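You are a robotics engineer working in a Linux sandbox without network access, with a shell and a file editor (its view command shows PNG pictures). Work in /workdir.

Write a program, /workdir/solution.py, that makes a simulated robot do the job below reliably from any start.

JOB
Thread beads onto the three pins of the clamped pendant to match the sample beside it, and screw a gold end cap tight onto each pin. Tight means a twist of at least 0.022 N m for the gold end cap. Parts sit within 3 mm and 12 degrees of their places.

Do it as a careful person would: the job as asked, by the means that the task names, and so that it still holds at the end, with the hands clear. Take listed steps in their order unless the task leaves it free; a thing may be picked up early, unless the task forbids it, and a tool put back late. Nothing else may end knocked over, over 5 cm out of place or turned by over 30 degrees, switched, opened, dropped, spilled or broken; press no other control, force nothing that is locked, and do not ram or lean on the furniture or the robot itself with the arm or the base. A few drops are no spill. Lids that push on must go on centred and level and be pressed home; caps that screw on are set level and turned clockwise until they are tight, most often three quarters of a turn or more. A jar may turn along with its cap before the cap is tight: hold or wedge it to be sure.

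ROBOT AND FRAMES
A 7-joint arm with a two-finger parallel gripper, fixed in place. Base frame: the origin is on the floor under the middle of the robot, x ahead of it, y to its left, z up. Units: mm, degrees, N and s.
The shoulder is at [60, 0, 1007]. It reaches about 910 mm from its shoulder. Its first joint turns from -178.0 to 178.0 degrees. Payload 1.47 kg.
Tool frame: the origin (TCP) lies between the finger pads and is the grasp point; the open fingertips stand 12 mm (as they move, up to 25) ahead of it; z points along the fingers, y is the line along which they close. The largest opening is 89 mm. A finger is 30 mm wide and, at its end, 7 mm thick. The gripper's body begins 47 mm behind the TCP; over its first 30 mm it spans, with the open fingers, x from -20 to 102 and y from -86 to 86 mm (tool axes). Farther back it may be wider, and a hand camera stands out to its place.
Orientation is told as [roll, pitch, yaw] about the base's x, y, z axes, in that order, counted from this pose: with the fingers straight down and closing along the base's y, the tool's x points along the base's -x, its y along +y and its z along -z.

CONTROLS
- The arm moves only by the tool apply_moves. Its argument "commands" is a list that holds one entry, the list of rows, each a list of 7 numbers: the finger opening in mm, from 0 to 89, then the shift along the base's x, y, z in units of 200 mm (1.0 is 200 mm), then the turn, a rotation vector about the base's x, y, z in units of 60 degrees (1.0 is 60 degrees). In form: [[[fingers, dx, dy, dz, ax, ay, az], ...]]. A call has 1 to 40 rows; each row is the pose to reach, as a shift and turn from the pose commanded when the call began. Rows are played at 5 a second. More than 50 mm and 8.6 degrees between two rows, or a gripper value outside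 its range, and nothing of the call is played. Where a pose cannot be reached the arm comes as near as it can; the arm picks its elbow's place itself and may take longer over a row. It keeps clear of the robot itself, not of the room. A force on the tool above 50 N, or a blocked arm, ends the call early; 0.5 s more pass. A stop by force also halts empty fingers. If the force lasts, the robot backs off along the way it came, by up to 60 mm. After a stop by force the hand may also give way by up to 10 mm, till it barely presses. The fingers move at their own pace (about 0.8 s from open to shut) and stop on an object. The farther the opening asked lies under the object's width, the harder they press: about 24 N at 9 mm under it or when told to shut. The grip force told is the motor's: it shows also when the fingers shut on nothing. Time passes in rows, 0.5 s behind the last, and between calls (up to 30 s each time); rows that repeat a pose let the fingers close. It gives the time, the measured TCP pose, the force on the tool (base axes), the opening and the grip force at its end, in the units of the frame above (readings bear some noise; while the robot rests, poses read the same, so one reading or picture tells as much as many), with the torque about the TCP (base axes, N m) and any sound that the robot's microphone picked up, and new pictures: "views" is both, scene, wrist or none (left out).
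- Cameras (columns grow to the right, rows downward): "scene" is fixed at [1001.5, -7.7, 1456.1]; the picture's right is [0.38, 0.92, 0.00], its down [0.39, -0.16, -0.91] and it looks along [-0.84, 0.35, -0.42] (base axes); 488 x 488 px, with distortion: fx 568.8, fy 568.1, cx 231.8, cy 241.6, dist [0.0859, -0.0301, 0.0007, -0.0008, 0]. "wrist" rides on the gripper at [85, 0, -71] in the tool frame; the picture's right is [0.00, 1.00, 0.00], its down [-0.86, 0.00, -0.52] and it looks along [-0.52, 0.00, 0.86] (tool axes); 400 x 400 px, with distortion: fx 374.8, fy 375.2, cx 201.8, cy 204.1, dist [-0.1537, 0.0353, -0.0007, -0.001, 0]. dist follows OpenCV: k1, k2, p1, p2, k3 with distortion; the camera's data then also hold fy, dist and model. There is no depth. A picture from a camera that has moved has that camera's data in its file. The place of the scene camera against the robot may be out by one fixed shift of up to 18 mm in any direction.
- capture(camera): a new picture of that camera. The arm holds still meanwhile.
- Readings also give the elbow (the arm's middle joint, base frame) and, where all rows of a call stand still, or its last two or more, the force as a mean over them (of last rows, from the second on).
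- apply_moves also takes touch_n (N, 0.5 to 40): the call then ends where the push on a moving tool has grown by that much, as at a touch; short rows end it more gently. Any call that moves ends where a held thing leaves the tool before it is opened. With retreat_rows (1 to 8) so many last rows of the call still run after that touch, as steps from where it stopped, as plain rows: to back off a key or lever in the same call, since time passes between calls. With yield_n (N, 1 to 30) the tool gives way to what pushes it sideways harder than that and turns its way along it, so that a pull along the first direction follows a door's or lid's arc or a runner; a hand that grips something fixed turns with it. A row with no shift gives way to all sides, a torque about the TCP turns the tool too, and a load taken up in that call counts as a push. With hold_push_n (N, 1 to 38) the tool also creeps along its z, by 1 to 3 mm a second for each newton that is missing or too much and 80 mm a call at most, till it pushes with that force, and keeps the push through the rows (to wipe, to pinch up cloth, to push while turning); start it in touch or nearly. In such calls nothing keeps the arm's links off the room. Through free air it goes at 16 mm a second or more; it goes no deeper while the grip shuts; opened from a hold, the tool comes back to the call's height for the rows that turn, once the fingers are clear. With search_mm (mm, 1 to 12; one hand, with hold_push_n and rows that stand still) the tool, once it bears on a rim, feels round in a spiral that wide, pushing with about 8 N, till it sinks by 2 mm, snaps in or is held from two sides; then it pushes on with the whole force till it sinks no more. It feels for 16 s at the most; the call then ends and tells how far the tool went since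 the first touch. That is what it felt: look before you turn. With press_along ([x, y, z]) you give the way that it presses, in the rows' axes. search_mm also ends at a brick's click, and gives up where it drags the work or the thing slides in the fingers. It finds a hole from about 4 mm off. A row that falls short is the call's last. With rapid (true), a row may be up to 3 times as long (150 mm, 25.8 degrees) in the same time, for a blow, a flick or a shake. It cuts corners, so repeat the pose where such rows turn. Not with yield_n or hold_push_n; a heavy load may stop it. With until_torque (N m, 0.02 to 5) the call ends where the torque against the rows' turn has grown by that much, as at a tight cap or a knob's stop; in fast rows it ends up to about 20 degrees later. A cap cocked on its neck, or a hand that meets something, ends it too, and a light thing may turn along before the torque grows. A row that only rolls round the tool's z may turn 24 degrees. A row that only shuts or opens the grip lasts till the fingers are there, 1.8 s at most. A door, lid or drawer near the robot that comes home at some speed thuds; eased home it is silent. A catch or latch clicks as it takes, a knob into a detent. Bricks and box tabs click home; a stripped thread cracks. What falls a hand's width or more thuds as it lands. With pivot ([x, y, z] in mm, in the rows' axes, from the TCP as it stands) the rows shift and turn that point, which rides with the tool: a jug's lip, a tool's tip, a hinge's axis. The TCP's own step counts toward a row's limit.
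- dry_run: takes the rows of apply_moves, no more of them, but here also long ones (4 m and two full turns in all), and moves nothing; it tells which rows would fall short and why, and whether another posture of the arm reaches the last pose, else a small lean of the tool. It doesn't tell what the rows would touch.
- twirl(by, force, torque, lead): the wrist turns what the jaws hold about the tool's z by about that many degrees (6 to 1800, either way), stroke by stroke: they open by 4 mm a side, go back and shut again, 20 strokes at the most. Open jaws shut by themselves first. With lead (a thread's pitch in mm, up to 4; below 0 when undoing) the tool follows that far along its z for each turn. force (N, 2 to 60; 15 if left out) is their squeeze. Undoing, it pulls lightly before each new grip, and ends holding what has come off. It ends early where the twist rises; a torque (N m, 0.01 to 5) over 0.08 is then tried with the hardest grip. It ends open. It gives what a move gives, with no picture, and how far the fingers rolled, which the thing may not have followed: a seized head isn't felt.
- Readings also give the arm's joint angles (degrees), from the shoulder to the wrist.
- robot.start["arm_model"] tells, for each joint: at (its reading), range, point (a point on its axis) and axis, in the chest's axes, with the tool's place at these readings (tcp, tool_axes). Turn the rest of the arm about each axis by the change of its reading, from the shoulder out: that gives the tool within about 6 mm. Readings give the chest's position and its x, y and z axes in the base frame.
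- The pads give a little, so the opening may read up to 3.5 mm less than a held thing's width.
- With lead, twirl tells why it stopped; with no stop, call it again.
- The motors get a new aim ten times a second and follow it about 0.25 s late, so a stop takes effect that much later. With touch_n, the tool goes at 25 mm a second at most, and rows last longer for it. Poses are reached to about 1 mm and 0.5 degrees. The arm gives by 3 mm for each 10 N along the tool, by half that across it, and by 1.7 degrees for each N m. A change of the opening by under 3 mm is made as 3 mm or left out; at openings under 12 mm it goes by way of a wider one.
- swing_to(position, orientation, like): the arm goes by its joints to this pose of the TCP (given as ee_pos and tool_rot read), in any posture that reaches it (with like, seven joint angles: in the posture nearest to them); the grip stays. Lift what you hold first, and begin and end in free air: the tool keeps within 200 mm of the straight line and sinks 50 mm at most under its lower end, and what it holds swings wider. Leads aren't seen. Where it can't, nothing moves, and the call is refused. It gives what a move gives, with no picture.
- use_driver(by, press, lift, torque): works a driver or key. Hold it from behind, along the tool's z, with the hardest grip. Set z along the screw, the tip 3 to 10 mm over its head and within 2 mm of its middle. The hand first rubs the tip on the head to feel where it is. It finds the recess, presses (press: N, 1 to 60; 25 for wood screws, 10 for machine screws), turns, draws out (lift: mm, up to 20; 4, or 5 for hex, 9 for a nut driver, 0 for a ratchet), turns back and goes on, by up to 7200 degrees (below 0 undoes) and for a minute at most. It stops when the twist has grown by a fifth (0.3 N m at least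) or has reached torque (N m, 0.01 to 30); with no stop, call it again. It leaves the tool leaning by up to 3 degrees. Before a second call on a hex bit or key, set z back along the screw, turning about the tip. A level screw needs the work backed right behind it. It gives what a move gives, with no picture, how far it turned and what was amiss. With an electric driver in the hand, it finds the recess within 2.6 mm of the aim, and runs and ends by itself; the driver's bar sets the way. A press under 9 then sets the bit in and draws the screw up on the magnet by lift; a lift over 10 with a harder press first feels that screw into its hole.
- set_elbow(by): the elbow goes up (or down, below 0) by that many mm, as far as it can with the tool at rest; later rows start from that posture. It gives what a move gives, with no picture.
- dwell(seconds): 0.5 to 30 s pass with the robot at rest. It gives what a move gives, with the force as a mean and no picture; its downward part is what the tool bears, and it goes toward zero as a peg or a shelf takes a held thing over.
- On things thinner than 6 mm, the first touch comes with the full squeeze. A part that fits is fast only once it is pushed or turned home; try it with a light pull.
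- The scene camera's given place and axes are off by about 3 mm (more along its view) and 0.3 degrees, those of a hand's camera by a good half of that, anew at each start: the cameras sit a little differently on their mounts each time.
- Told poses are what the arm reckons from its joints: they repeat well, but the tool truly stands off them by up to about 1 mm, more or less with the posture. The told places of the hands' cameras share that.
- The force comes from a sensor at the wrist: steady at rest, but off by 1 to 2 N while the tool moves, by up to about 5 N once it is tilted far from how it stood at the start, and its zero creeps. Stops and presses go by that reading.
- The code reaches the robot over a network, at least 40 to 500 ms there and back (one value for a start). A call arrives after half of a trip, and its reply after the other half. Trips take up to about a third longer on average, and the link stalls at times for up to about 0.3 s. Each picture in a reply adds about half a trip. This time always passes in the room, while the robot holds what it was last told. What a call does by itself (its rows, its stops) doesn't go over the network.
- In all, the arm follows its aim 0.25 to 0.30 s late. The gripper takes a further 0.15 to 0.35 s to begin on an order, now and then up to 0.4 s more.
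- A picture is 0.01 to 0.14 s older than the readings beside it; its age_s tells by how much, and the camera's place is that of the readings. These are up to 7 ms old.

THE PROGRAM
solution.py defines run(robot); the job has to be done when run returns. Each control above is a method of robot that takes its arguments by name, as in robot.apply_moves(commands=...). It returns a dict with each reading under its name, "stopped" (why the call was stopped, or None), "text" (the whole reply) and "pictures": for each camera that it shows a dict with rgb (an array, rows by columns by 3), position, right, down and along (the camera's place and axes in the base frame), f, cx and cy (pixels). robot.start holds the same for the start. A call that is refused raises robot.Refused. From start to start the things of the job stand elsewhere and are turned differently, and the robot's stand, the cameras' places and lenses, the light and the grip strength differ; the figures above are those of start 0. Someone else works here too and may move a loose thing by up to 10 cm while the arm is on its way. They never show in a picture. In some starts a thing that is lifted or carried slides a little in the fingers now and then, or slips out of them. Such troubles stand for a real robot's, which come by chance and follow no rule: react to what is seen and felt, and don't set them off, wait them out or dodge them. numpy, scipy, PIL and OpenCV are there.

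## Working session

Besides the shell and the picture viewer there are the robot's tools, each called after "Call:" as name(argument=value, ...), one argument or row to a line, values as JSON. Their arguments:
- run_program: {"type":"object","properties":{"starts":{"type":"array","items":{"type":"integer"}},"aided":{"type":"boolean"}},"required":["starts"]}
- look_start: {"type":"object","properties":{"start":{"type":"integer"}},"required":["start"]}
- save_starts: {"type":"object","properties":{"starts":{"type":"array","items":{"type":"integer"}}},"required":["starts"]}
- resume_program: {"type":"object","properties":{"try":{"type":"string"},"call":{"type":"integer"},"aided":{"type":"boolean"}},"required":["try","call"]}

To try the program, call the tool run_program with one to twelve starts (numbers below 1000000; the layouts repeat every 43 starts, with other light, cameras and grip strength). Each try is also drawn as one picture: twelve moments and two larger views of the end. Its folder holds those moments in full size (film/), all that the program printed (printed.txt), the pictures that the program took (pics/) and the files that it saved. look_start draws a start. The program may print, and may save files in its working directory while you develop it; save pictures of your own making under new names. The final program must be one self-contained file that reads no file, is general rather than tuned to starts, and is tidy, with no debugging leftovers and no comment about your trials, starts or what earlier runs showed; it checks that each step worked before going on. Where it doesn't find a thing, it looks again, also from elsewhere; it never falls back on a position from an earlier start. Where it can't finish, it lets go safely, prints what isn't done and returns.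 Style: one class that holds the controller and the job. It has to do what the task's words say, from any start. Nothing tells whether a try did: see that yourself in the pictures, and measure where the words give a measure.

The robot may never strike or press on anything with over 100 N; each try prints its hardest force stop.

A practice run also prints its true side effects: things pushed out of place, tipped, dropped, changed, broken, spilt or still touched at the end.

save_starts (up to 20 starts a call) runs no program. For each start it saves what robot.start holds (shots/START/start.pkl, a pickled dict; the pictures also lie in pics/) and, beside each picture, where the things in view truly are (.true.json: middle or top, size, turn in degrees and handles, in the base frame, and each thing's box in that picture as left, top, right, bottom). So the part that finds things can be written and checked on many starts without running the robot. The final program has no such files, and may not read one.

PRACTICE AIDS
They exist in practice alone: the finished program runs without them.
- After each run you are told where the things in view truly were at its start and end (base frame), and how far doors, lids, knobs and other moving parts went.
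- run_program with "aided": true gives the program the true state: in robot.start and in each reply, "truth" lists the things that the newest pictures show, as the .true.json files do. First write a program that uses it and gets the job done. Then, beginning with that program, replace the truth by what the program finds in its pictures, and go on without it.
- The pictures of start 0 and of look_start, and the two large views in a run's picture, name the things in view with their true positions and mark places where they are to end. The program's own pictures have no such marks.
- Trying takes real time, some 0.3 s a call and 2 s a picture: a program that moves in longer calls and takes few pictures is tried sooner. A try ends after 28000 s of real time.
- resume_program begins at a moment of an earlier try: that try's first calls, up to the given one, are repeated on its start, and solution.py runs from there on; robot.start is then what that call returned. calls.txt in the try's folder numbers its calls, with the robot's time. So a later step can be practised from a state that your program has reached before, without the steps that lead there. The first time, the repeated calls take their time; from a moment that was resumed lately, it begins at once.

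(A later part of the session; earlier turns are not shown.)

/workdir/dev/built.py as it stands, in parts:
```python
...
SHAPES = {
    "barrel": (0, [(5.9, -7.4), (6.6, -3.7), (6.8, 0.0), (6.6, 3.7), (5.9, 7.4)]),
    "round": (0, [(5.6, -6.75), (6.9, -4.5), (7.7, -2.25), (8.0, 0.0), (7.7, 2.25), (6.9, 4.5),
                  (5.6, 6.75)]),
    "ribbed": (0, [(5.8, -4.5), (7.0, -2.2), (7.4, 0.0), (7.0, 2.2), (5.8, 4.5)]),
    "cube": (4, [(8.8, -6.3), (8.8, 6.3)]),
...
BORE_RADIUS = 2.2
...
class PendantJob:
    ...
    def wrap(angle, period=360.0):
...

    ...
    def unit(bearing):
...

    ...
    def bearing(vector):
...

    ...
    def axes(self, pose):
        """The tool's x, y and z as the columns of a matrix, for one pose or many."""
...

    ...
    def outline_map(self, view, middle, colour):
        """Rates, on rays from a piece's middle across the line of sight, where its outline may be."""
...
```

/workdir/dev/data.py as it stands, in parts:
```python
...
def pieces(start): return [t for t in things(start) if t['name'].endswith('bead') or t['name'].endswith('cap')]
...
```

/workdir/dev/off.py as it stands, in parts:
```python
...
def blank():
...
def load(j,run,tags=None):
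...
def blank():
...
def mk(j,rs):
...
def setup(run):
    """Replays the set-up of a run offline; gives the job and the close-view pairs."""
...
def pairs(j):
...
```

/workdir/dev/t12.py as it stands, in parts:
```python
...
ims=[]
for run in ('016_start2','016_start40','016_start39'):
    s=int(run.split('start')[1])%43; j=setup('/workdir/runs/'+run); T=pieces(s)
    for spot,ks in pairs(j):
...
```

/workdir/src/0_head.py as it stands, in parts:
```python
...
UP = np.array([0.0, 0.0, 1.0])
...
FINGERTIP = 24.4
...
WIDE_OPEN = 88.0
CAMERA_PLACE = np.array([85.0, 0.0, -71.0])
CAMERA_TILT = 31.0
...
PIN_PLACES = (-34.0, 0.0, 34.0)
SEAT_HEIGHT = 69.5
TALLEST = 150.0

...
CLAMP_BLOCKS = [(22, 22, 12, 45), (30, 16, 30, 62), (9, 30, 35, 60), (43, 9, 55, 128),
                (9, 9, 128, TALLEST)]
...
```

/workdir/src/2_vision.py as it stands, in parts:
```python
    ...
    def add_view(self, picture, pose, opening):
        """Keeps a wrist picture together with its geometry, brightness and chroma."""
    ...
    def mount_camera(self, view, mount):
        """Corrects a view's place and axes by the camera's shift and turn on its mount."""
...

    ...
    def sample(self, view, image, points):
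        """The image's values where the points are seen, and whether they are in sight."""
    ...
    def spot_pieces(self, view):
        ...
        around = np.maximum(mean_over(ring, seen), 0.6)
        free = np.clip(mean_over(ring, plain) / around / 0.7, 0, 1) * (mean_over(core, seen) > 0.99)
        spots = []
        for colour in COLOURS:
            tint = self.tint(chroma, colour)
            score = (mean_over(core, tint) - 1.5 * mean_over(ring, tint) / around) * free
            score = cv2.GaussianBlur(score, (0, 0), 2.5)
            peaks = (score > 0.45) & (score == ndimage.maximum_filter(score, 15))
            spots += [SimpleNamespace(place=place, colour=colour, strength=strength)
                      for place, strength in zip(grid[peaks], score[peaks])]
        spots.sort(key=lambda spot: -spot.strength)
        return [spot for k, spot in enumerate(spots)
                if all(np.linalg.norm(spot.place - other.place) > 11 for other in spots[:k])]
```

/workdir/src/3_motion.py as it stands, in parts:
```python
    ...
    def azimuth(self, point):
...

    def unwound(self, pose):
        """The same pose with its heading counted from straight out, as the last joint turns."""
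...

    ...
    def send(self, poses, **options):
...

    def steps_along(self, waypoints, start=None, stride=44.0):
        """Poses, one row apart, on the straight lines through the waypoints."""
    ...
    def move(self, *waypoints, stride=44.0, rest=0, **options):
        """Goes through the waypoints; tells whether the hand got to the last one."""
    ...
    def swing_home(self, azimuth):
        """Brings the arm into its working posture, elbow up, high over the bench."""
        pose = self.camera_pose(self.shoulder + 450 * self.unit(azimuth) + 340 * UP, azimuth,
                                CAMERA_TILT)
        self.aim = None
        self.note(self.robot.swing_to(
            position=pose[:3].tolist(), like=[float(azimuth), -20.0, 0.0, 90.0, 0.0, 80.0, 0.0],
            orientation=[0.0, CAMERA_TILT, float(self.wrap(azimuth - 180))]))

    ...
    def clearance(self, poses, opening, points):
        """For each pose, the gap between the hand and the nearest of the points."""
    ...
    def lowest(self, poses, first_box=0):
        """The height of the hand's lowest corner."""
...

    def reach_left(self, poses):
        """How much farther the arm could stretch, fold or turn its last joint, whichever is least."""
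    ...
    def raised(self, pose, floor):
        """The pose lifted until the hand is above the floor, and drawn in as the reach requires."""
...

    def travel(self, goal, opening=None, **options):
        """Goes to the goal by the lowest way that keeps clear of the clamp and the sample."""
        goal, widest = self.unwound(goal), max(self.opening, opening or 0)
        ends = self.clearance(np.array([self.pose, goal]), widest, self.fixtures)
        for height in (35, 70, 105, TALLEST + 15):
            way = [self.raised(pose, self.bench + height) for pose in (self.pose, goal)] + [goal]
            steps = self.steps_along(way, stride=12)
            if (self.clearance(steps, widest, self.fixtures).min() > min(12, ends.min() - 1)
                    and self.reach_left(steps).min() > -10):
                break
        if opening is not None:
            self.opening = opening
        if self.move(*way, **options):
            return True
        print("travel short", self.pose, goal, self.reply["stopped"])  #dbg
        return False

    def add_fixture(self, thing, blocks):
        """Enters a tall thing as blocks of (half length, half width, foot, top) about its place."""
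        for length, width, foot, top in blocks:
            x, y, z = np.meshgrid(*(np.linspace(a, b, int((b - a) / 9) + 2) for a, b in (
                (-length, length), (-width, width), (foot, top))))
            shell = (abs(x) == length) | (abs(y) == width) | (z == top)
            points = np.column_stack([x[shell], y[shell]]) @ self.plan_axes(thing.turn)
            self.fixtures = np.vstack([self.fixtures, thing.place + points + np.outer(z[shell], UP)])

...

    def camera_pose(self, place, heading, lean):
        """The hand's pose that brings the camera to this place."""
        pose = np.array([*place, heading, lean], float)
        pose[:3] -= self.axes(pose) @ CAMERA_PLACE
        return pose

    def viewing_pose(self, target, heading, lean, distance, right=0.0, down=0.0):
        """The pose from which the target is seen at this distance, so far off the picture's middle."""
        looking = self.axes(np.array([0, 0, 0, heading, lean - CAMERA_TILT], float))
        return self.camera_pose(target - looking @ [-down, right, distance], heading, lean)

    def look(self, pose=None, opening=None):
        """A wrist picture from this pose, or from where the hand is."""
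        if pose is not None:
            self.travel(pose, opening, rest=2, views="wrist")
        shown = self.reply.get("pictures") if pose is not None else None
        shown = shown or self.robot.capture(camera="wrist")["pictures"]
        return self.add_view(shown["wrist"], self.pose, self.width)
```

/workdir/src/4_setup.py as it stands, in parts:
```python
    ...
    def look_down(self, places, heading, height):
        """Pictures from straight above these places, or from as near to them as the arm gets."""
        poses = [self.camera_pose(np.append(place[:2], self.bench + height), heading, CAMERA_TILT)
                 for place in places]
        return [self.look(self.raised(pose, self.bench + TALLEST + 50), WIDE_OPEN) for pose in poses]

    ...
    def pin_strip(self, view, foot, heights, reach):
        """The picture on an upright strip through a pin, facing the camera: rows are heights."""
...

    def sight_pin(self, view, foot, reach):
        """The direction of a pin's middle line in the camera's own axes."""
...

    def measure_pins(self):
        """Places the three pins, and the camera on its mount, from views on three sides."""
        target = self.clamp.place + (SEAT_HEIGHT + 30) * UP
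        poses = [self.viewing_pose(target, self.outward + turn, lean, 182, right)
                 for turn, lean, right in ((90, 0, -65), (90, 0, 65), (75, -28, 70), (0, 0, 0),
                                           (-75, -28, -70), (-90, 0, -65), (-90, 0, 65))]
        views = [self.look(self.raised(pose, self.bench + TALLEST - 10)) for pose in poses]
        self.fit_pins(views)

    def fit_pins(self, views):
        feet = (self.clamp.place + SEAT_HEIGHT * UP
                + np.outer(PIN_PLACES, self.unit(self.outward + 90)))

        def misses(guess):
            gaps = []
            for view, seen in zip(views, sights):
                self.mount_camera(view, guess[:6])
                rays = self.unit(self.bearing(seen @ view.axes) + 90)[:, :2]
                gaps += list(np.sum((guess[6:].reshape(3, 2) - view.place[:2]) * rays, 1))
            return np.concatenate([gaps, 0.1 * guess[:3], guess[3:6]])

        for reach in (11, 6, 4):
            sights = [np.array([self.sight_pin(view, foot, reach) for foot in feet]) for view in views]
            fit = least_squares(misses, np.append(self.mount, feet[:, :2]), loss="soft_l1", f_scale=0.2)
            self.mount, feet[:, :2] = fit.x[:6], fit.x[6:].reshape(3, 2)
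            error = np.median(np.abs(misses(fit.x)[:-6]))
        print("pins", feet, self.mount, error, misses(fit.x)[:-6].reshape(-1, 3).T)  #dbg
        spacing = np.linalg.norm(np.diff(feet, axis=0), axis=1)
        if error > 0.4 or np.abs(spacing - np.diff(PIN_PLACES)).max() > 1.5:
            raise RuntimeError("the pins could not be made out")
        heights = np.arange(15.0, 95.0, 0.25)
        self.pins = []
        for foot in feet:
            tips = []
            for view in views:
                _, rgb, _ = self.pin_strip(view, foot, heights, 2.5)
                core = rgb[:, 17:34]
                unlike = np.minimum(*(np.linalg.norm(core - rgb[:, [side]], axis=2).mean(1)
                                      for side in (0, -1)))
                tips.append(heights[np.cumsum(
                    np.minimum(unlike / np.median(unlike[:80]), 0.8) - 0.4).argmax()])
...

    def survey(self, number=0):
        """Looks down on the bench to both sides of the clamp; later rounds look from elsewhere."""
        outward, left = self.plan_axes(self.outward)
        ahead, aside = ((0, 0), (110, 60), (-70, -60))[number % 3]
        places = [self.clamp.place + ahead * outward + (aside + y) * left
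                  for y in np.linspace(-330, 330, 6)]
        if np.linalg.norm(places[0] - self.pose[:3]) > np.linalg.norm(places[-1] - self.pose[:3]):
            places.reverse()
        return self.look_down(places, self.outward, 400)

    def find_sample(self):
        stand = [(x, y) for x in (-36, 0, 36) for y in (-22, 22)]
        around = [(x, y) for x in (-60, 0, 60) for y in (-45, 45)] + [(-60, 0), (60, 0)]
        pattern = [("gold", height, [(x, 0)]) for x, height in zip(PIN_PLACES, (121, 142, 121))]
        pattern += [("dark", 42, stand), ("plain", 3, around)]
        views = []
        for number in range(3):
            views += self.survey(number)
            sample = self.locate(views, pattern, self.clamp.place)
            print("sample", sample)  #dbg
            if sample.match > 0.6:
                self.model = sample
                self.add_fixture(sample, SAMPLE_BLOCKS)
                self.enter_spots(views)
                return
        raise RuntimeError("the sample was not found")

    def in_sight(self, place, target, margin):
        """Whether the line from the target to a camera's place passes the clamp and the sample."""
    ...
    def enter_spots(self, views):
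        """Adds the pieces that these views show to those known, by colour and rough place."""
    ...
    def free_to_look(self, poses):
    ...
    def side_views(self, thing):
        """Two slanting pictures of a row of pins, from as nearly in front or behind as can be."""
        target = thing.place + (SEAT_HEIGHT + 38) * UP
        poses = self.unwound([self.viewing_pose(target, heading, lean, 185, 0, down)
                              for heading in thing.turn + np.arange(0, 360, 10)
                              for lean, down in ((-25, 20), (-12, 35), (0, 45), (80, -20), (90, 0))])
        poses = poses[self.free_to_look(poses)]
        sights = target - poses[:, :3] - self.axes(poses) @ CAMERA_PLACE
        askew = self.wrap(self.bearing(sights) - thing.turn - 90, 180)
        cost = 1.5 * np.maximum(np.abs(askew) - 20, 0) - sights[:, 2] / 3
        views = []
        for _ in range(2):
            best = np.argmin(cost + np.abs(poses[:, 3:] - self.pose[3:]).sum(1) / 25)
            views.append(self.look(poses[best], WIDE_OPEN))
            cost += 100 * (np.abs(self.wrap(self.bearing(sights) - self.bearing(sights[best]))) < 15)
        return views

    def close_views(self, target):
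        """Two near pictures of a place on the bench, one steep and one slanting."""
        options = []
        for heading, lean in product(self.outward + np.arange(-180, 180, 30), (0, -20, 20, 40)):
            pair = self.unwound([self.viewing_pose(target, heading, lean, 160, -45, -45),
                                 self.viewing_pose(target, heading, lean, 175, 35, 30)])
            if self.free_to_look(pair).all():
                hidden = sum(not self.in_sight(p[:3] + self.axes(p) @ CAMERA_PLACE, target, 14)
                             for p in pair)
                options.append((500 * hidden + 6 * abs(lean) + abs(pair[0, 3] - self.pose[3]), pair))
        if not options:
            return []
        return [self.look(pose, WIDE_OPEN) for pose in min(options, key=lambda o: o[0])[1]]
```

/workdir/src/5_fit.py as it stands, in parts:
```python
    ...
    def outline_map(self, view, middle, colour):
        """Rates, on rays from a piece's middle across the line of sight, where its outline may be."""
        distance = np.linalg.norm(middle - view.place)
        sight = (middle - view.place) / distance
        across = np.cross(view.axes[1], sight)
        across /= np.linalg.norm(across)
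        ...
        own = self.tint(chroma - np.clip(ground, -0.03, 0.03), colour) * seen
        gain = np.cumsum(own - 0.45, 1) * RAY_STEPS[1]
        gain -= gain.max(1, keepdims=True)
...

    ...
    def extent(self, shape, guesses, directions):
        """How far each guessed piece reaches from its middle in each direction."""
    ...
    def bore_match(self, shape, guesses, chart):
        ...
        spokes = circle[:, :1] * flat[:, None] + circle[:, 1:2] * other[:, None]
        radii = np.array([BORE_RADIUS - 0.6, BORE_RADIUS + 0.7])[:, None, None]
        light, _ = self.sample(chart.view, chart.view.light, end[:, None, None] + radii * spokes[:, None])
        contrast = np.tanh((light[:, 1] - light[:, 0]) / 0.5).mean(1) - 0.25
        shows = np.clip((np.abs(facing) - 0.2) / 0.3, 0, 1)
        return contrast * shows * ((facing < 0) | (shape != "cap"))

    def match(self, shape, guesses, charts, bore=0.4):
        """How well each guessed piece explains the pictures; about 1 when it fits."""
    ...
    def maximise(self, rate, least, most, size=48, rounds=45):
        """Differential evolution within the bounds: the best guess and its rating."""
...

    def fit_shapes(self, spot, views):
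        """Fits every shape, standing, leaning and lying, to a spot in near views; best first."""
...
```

```bash
cd /workdir; python - <<'E'
s=open('src/3_motion.py').read()
a=s.index('    def travel('); b=s.index('    def add_fixture')
s=s[:a]+'''    def way_to(self, goal, opening):
        """Waypoints of the lowest way to the goal that keeps clear of the clamp and the sample."""
        ends = self.clearance(np.array([self.pose, goal]), opening, self.fixtures)
        for height in (35, 70, 105, TALLEST + 15):
            way = [self.raised(pose, self.bench + height) for pose in (self.pose, goal)] + [goal]
            steps = self.steps_along(way, stride=12)
            if (self.clearance(steps, opening, self.fixtures).min() > min(12, ends.min() - 1)
                    and self.reach_left(steps).min() > -10):
                break
        return way

    def travel(self, goal, opening=None, **options):
        """Goes to the goal, by way of the working posture if the arm has wound itself up."""
        self.opening = self.opening if opening is None else opening
        joints = self.reply["joint angles"]
        for afresh in (abs(joints[2]) > 65 or joints[5] < 8, True):
            if afresh:
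                self.move(self.raised(self.pose, self.bench + TALLEST + 70))
                self.swing_home(self.azimuth(goal))
            if self.move(*self.way_to(self.unwound(goal), max(self.opening, self.width)), **options):
                return True
            print("travel short", self.pose, goal, self.reply["stopped"])  #dbg
            if self.reply["stopped"]:
                break
        return False

    def lower(self, *stages, touch=3.0):
        """Goes straight down in stages of (distance, step); tells whether something stopped it."""
        depths = [0.0]
        for distance, step in stages:
            if distance > 0:
                depths += list(depths[-1] + np.linspace(0, distance, int(distance / step) + 2)[1:])
        poses = self.pose + np.append(self.aim[0] - self.pose[:3], [0, 0]) - np.outer(
            depths[1:] + depths[-1:], [0, 0, 1, 0, 0])
        return bool(self.send(poses, touch_n=touch)["stopped"])

    def rise(self, height):
        self.move(self.raised(self.pose, self.lowest(self.pose) + height))

'''+s[b:]
s=s.replace('''    def look(self, pose=None, opening=None):
        """A wrist picture from this pose, or from where the hand is."""
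        if pose is not None:
            self.travel(pose, opening, rest=2, views="wrist")
        shown = self.reply.get("pictures") if pose is not None else None
        shown = shown or self.robot.capture(camera="wrist")["pictures"]
        return self.add_view(shown["wrist"], self.pose, self.width)
''','''    def look(self, pose, opening=None):
        """A wrist picture from this pose, or from as near to it as the hand gets."""
        self.travel(pose, opening, rest=2, views="wrist")
        shown = self.reply.get("pictures") or self.robot.capture(camera="wrist")["pictures"]
        return self.add_view(shown["wrist"], self.pose, self.width)
''')
s=s.replace('''    def viewing_pose(''','''    def holding_pose(self, place, local, heading, lean=0.0):
        """The hand's pose that brings a point given in tool axes to this place."""
        pose = np.array([*place, heading, lean], float)
        pose[:3] -= self.axes(pose) @ local
        return pose

    def viewing_pose(''')
a=s.index('    def camera_pose('); b=s.index('    def holding_pose')
s=s[:a]+s[b:]
s=s.replace('''self.camera_pose(self.shoulder + 450 * self.unit(azimuth) + 340 * UP, azimuth,
                                CAMERA_TILT)''','''self.holding_pose(self.shoulder + 450 * self.unit(azimuth) + 340 * UP, CAMERA_PLACE,
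                                 azimuth, CAMERA_TILT)''')
s=s.replace('''        return self.camera_pose(target - looking @ [-down, right, distance], heading, lean)''','''        place = target - looking @ [-down, right, distance]
        return self.holding_pose(place, CAMERA_PLACE, heading, lean)''')
open('src/3_motion.py','w').write(s)

s=open('src/4_setup.py').read()
s=s.replace('''        poses = [self.camera_pose(np.append(place[:2], self.bench + height), heading, CAMERA_TILT)
                 for place in places]''','''        poses = [self.holding_pose(np.append(place[:2], self.bench + height), CAMERA_PLACE, heading,
                                   CAMERA_TILT) for place in places]''')
a=s.index('    def measure_pins'); b=s.index('    def survey')
s=s[:a]+'''    def measure_pins(self):
        """Places the three pins, and the camera on its mount, by sight and then by touch."""
        target = self.clamp.place + (SEAT_HEIGHT + 30) * UP
        for distance in (182, 200):
            poses = [self.viewing_pose(target, self.outward + turn, 0, distance, right)
                     for turn, right in ((-90, -65), (-90, 65), (0, 0), (90, -65), (90, 65))]
            views = [self.look(self.raised(pose, self.bench + TALLEST)) for pose in poses]
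            if not self.fit_pins(views):
                continue
            seen = self.pins[1].tip
            self.travel(self.holding_pose(seen + 7 * UP, [0, 11.5, FINGERTIP], self.outward + 90), 16)
            touched = self.lower((14, 1.3))
            felt = self.pose[2] - FINGERTIP
            self.rise(20)
            print("felt", touched, seen, felt)  #dbg
            if touched:
                self.mount[2] += seen[2] - felt
                self.bench = self.clamp.place[2] = felt - MIDDLE_PIN_HEIGHT
                self.fixtures = self.fixtures[:0]
                if self.fit_pins(views):
                    self.clamp.place[:2], self.clamp.turn = self.pins[1].tip[:2], self.outward + 90
                    self.add_fixture(self.clamp, CLAMP_BLOCKS)
                    return
        raise RuntimeError("the pins could not be made out")

    def fit_pins(self, views):
        """Fits the pins and the camera's mount to the views; tells whether they agree."""
        feet = (self.clamp.place + SEAT_HEIGHT * UP
                + np.outer(PIN_PLACES, self.unit(self.outward + 90)))

        def misses(guess):
            gaps = []
            for view, seen in zip(views, sights):
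                self.mount_camera(view, guess[:6])
                rays = self.unit(self.bearing(seen @ view.axes) + 90)[:, :2]
                gaps += list(np.sum((guess[6:].reshape(3, 2) - view.place[:2]) * rays, 1))
            return np.concatenate([gaps, 0.1 * guess[:2], [10 * (guess[2] - self.mount[2])], guess[3:6]])

        mount = self.mount
        for view in views:
            self.mount_camera(view, mount)
        for reach in (11, 6, 4):
            sights = [np.array([self.sight_pin(view, foot, reach) for foot in feet]) for view in views]
            fit = least_squares(misses, np.append(mount, feet[:, :2]), loss="soft_l1", f_scale=0.2)
            mount, feet[:, :2] = fit.x[:6], fit.x[6:].reshape(3, 2)
            error = np.median(np.abs(misses(fit.x)[:-6]))
        print("pins", feet.ravel(), mount, error)  #dbg
        spacing = np.linalg.norm(np.diff(feet, axis=0), axis=1)
        if error > 0.4 or np.abs(spacing - np.diff(PIN_PLACES)).max() > 1.5:
            return False
        self.mount = mount
        self.outward += self.wrap(self.bearing(feet[2] - feet[0]) - 90 - self.outward)
        self.pins = [SimpleNamespace(tip=self.sight_tip(views, foot), top=foot[2], side=side,
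                                     beads=[], capped=False)
                     for foot, side in zip(feet, (-90, 90, 90))]
        return True

    def sight_tip(self, views, foot):
        """Where a pin ends: up to there it differs from what lies to either side of it."""
        heights, tips = np.arange(15.0, 95.0, 0.25), []
        for view in views:
            _, rgb, _ = self.pin_strip(view, foot, heights, 2.5)
            unlike = np.minimum(*(np.linalg.norm(rgb[:, 17:34] - rgb[:, [side]], axis=2).mean(1)
                                  for side in (0, -1)))
            tips.append(heights[np.cumsum(
                np.minimum(unlike / np.median(unlike[:80]), 0.8) - 0.4).argmax()])
        print("tips", foot[2] + np.array(tips))  #dbg
        return foot + np.median(tips) * UP

'''+s[b:]
s=s.replace('''                self.enter_spots(views)
                return
''','''                self.enter_spots(views)
                self.overview = views
                return
''')
s=s.replace("for lean, down in ((-25, 20), (-12, 35), (0, 45), (80, -20), (90, 0))])","for lean, down in ((-25, 20), (-12, 35), (0, 45))])")
a=s.index('    def close_views')
s=s[:a]+'''    def close_views(self, target, earlier):
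        """Two near pictures of a place on the bench, one steep and one slanting, from a new side."""
        options = []
        for heading, lean in product(self.outward + np.arange(-180, 180, 30), (0, -20, 20, 40)):
            pair = self.unwound([self.viewing_pose(target, heading, lean, 160, -45, -45),
                                 self.viewing_pose(target, heading, lean, 175, 35, 30)])
            if self.free_to_look(pair).all():
                hidden = sum(not self.in_sight(p[:3] + self.axes(p) @ CAMERA_PLACE, target, 14)
                             for p in pair)
                stale = sum(abs(self.wrap(heading - view.pose[3])) < 50 for view in earlier)
                options.append((500 * hidden + 200 * stale + 6 * abs(lean)
                                + abs(pair[0, 3] - self.pose[3]), pair))
        if not options:
            return []
        return [self.look(pose, WIDE_OPEN) for pose in min(options, key=lambda o: o[0])[1]]

'''
s=s.replace("            spots += [SimpleNamespace(place=place, colour=colour, strength=strength)","XX")
open('src/4_setup.py','w').write(s)
s=open('src/2_vision.py').read()
s=s.replace("SimpleNamespace(place=place, colour=colour, strength=strength)","SimpleNamespace(place=place, colour=colour, strength=strength, shape=None,\n                                      tried=[])")
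open('src/2_vision.py','w').write(s)
s=open('src/0_head.py').read()
s=s.replace("TALLEST = 150.0","MIDDLE_PIN_HEIGHT = 140.0\nTALLEST = 150.0")
open('src/0_head.py','w').write(s)
E
cd dev; cat > t13.py <<'E'
from off import *
import pickle
# cache the close-view pairs with their true classes
D=[]
for run in ('016_start2','016_start40','016_start39'):
    s=int(run.split('start')[1])%43; j=setup('/workdir/runs/'+run); T=pieces(s)
    for spot,ks in pairs(j):
        tr=min(T,key=lambda p:np.linalg.norm(spot.place[:2]-p['centre'][:2]))
        if np.linalg.norm(spot.place[:2]-tr['centre'][:2])<9 and not (s==39 and tr['centre'][0]==315): sh=tr['name'].split()[1].replace('end','cap')
        elif spot.colour=='purple': sh,tr='round',None
        elif spot.colour=='teal': sh,tr='barrel',None
        else: sh,tr=None,None
        D.append((s,spot,mk(j,[j.rs[k] for k in ks]),sh,tr))
pickle.dump(D,open('/tmp/pairs.pkl','wb'))
j=blank()
for s,spot,V,sh,tr in D:
    if spot.colour=='pale':
        g=[]
        for v in V:
            ch=j.outline_map(v,spot.place,'pale'); P=spot.place+ch.rays[:,None]*np.arange(2,6.1,0.5)[:,None]
            g.append(np.median(j.sample(v,ndimage.gaussian_gradient_magnitude(v.light,0.7),P)[0]))
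        print(s,sh,np.array(g)*10)
E
sed -i 's/with contextlib.redirect_stdout(io.StringIO()): j.fit_pins(\(.*\))$/with contextlib.redirect_stdout(io.StringIO()): j.fit_pins(\1)/' off.py; python t13.py
```

```text
2 round [0.38 0.46]
2 cube [0.34 0.59]
2 round [0.4  0.37]
2 ribbed [0.59 0.28]
40 round [0.61 0.53]
40 cube [0.16 0.22]
40 None [0.52 0.84]
40 round [0.55 0.46]
40 ribbed [0.77 0.66]
39 None [0.12 0.14]
39 None [0.06 0.06]
39 cube [0.35 0.6 ]
39 round [0.25 0.66]
39 ribbed [1.61 1.6 ]
```

```bash
cd /workdir; python - <<'E'
s=open('src/5_fit.py').read()
a=s.index('    def fit_shapes')
s=s[:a]+'''    def resting(self, shape, guesses):
        """The same guesses, with the height counted to the middle instead of the lowest point."""
        return guesses + self.extent(shape, guesses, -UP[None]) * [0, 0, 1, 0, 0, 0]

    def fit_shapes(self, spot, views):
        """Fits every shape, standing, leaning and lying, to a spot in near views; best first."""
        charts = [self.outline_map(view, spot.place, spot.colour) for view in views]
        low, high = [*(spot.place[:2] - 5), self.bench - 1.3], [*(spot.place[:2] + 5), self.bench + 6.3]
        fits = []
        for shape, (sides, _) in SHAPES.items():
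            if (shape == "cap") != (spot.colour == "gold") or (shape == "ribbed" and spot.colour != "pale"):
                continue
            spin = 360 / sides if sides else 0
            ranges = [("standing", (0, 0, 0), (0, 0, spin), 0.0),
                      ("leaning", (0, 16, 0), (360, 40, spin), 0.08)]
            ranges += [("lying", (bearing - 10, 90, 0), (bearing + 100, 90, 0), 0.03)
                       for bearing in range(0, 360 if shape == "cap" else 180, 90)]
            for stance, least, most, doubt in ranges:
                guess, mark = self.maximise(lambda g: self.match(shape, self.resting(shape, g), charts),
                                            [*low, *least], [*high, *most])
                fits.append(SimpleNamespace(
                    shape=shape, stance=stance, spot=spot, views=views, mark=mark - doubt,
                    ground=guess[2], guess=self.resting(shape, guess[None])[0]))
        return sorted(fits, key=lambda fit: -fit.mark)

'''
s=s.replace("gain = np.cumsum(own - 0.45, 1)","gain = np.cumsum(own - INW, 1)")
s=s.replace('''        radii = np.array([BORE_RADIUS - 0.6, BORE_RADIUS + 0.7])[:, None, None]
        light, _ = self.sample(chart.view, chart.view.light, end[:, None, None] + radii * spokes[:, None])
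        contrast = np.tanh((light[:, 1] - light[:, 0]) / 0.5).mean(1) - 0.25
''','''        radii = np.array([BORE_RADIUS - 0.6, BORE_RADIUS + 0.7, 4.0, 5.8])[:, None, None]
        light, _ = self.sample(chart.view, chart.view.light, end[:, None, None] + radii * spokes[:, None])
        contrast = np.tanh((light[:, 1] - light[:, 0]) / 0.5).mean(1) - 0.25
        if shape == "ribbed":
            # The metal bead's hollow end mirrors the dark above it, out to its bright rim.
            contrast = 0.5 * contrast + np.tanh((light[:, 3] - light[:, 2]) / 0.5).mean(1) + 0.1
''')
open('src/5_fit.py','w').write(s)
E
cd dev; cat > t14.py <<'E'
import off
from off import *
import pickle
D=pickle.load(open('/tmp/pairs.pkl','rb')); j=blank()
for off.INW in (0.45,0.3,0.18):
    R={}
    for s,spot,V,sh,tr in D:
        j.bench={2:941.9,40:941.8,39:942.3}[s]
        F=j.fit_shapes(spot,V)
        if sh is None: R.setdefault('none',[]).append((F[0].mark,0,0)); continue
        st='lying' if tr and tr['tilt']==90 else 'standing'
        a=[f for f in F if f.shape==sh and f.stance==st][0]; b=[f for f in F if f.shape!=sh]; c=[f for f in F if f.shape==sh and f.stance!=st]
        R.setdefault(spot.colour+sh+st[:2],[]).append((a.mark,a.mark-(b[0].mark if b else 0),a.mark-c[0].mark))
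        if sh=='ribbed': print('  ',(a.guess[:3]-tr['centre']).round(1),b[0].shape)
    print(off.INW)
    for k,v in sorted(R.items()): print(f'   {k:18}',len(v),np.min(v,0),np.mean(v,0) if k!='none' else np.max(v,0))
E
python t14.py
```

```text
   [-1.2  0.5  4.2] round
   [1.2 0.9 5.8] round
   [1.2 2.5 1.4] barrel
0.45
   bluebarrelst       3 [0.84 0.22 0.11] [0.95 0.27 0.25]
   goldcaply          1 [0.63 0.63 0.1 ] [0.63 0.63 0.1 ]
   goldcapst          8 [0.71 0.71 0.11] [0.75 0.75 0.16]
   none               5 [0.13 0.   0.  ] [0.21 0.   0.  ]
   palecubely         1 [0.48 0.09 0.04] [0.48 0.09 0.04]
   palecubest         2 [ 0.64 -0.01  0.  ] [0.78 0.15 0.13]
   paleribbedst       3 [ 0.68  0.07 -0.01] [0.72 0.16 0.02]
   paleroundst        5 [ 0.63 -0.04 -0.02] [0.77 0.1  0.14]
   pinkbarrelst       5 [0.71 0.19 0.03] [0.93 0.22 0.24]
   pinkcubest         2 [0.75 0.19 0.13] [0.83 0.22 0.14]
   pinkroundly        1 [ 0.57 -0.01  0.08] [ 0.57 -0.01  0.08]
   pinkroundst        1 [ 0.74 -0.02 -0.03] [ 0.74 -0.02 -0.03]
   purplehexagonalst  2 [0.79 0.03 0.09] [0.79 0.06 0.12]
   purpleroundst      3 [0.92 0.12 0.04] [0.99 0.22 0.13]
   tealbarrelst       3 [0.87 0.28 0.15] [0.96 0.34 0.28]
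   tealcubely         1 [0.67 0.17 0.05] [0.67 0.17 0.05]
   tealcubest         5 [ 0.75  0.07 -0.05] [0.87 0.16 0.16]
   [1.3 0.3 2.4] round
   [1.2 0.8 5.7] round
   [1.2 2.6 1.4] barrel
0.3
   bluebarrelst       3 [0.89 0.23 0.12] [0.99 0.27 0.26]
   goldcaply          1 [0.65 0.65 0.09] [0.65 0.65 0.09]
   goldcapst          8 [0.72 0.72 0.09] [0.77 0.77 0.15]
   none               5 [0.13 0.   0.  ] [0.26 0.   0.  ]
   palecubely         1 [0.44 0.11 0.04] [0.44 0.11 0.04]
   palecubest         2 [0.93 0.27 0.22] [0.94 0.31 0.24]
   paleribbedst       3 [0.71 0.06 0.  ] [0.76 0.14 0.03]
   paleroundst        5 [ 0.6  -0.09 -0.01] [0.77 0.07 0.15]
   pinkbarrelst       5 [0.69 0.19 0.03] [0.93 0.21 0.23]
   pinkcubest         2 [0.73 0.18 0.09] [0.82 0.23 0.11]
   pinkroundly        1 [ 0.55 -0.01  0.09] [ 0.55 -0.01  0.09]
   pinkroundst        1 [ 0.7  -0.09 -0.04] [ 0.7  -0.09 -0.04]
   purplehexagonalst  2 [0.85 0.09 0.13] [0.88 0.13 0.14]
   purpleroundst      3 [0.92 0.14 0.03] [0.99 0.23 0.12]
   tealbarrelst       3 [0.86 0.25 0.12] [0.96 0.32 0.27]
   tealcubely         1 [0.7  0.17 0.05] [0.7  0.17 0.05]
   tealcubest         5 [ 0.77  0.11 -0.06] [0.91 0.21 0.17]
   [1.4 0.3 2.4] round
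   [0.6 0.8 6. ] round
   [1.2 2.6 1.5] barrel
0.18
   bluebarrelst       3 [0.93 0.23 0.11] [1.02 0.27 0.27]
   goldcaply          1 [0.64 0.64 0.13] [0.64 0.64 0.13]
   goldcapst          8 [0.72 0.72 0.07] [0.76 0.76 0.14]
   none               5 [0.16 0.   0.  ] [0.31 0.   0.  ]
   palecubely         1 [0.4  0.11 0.04] [0.4  0.11 0.04]
   palecubest         2 [0.94 0.27 0.21] [0.95 0.31 0.23]
   paleribbedst       3 [0.75 0.06 0.01] [0.79 0.14 0.05]
   paleroundst        5 [ 0.57 -0.12  0.01] [0.75 0.05 0.14]
   pinkbarrelst       5 [0.66 0.15 0.03] [0.92 0.19 0.2 ]
   pinkcubest         2 [0.72 0.17 0.08] [0.81 0.23 0.11]
   pinkroundly        1 [ 0.53 -0.01  0.1 ] [ 0.53 -0.01  0.1 ]
   pinkroundst        1 [ 0.65 -0.16 -0.03] [ 0.65 -0.16 -0.03]
   purplehexagonalst  2 [0.91 0.14 0.14] [0.94 0.18 0.14]
   purpleroundst      3 [0.9  0.14 0.03] [0.98 0.22 0.12]
   tealbarrelst       3 [0.85 0.22 0.09] [0.96 0.31 0.25]
   tealcubely         1 [0.72 0.17 0.05] [0.72 0.17 0.05]
   tealcubest         5 [ 0.77  0.08 -0.08] [0.94 0.23 0.15]
```

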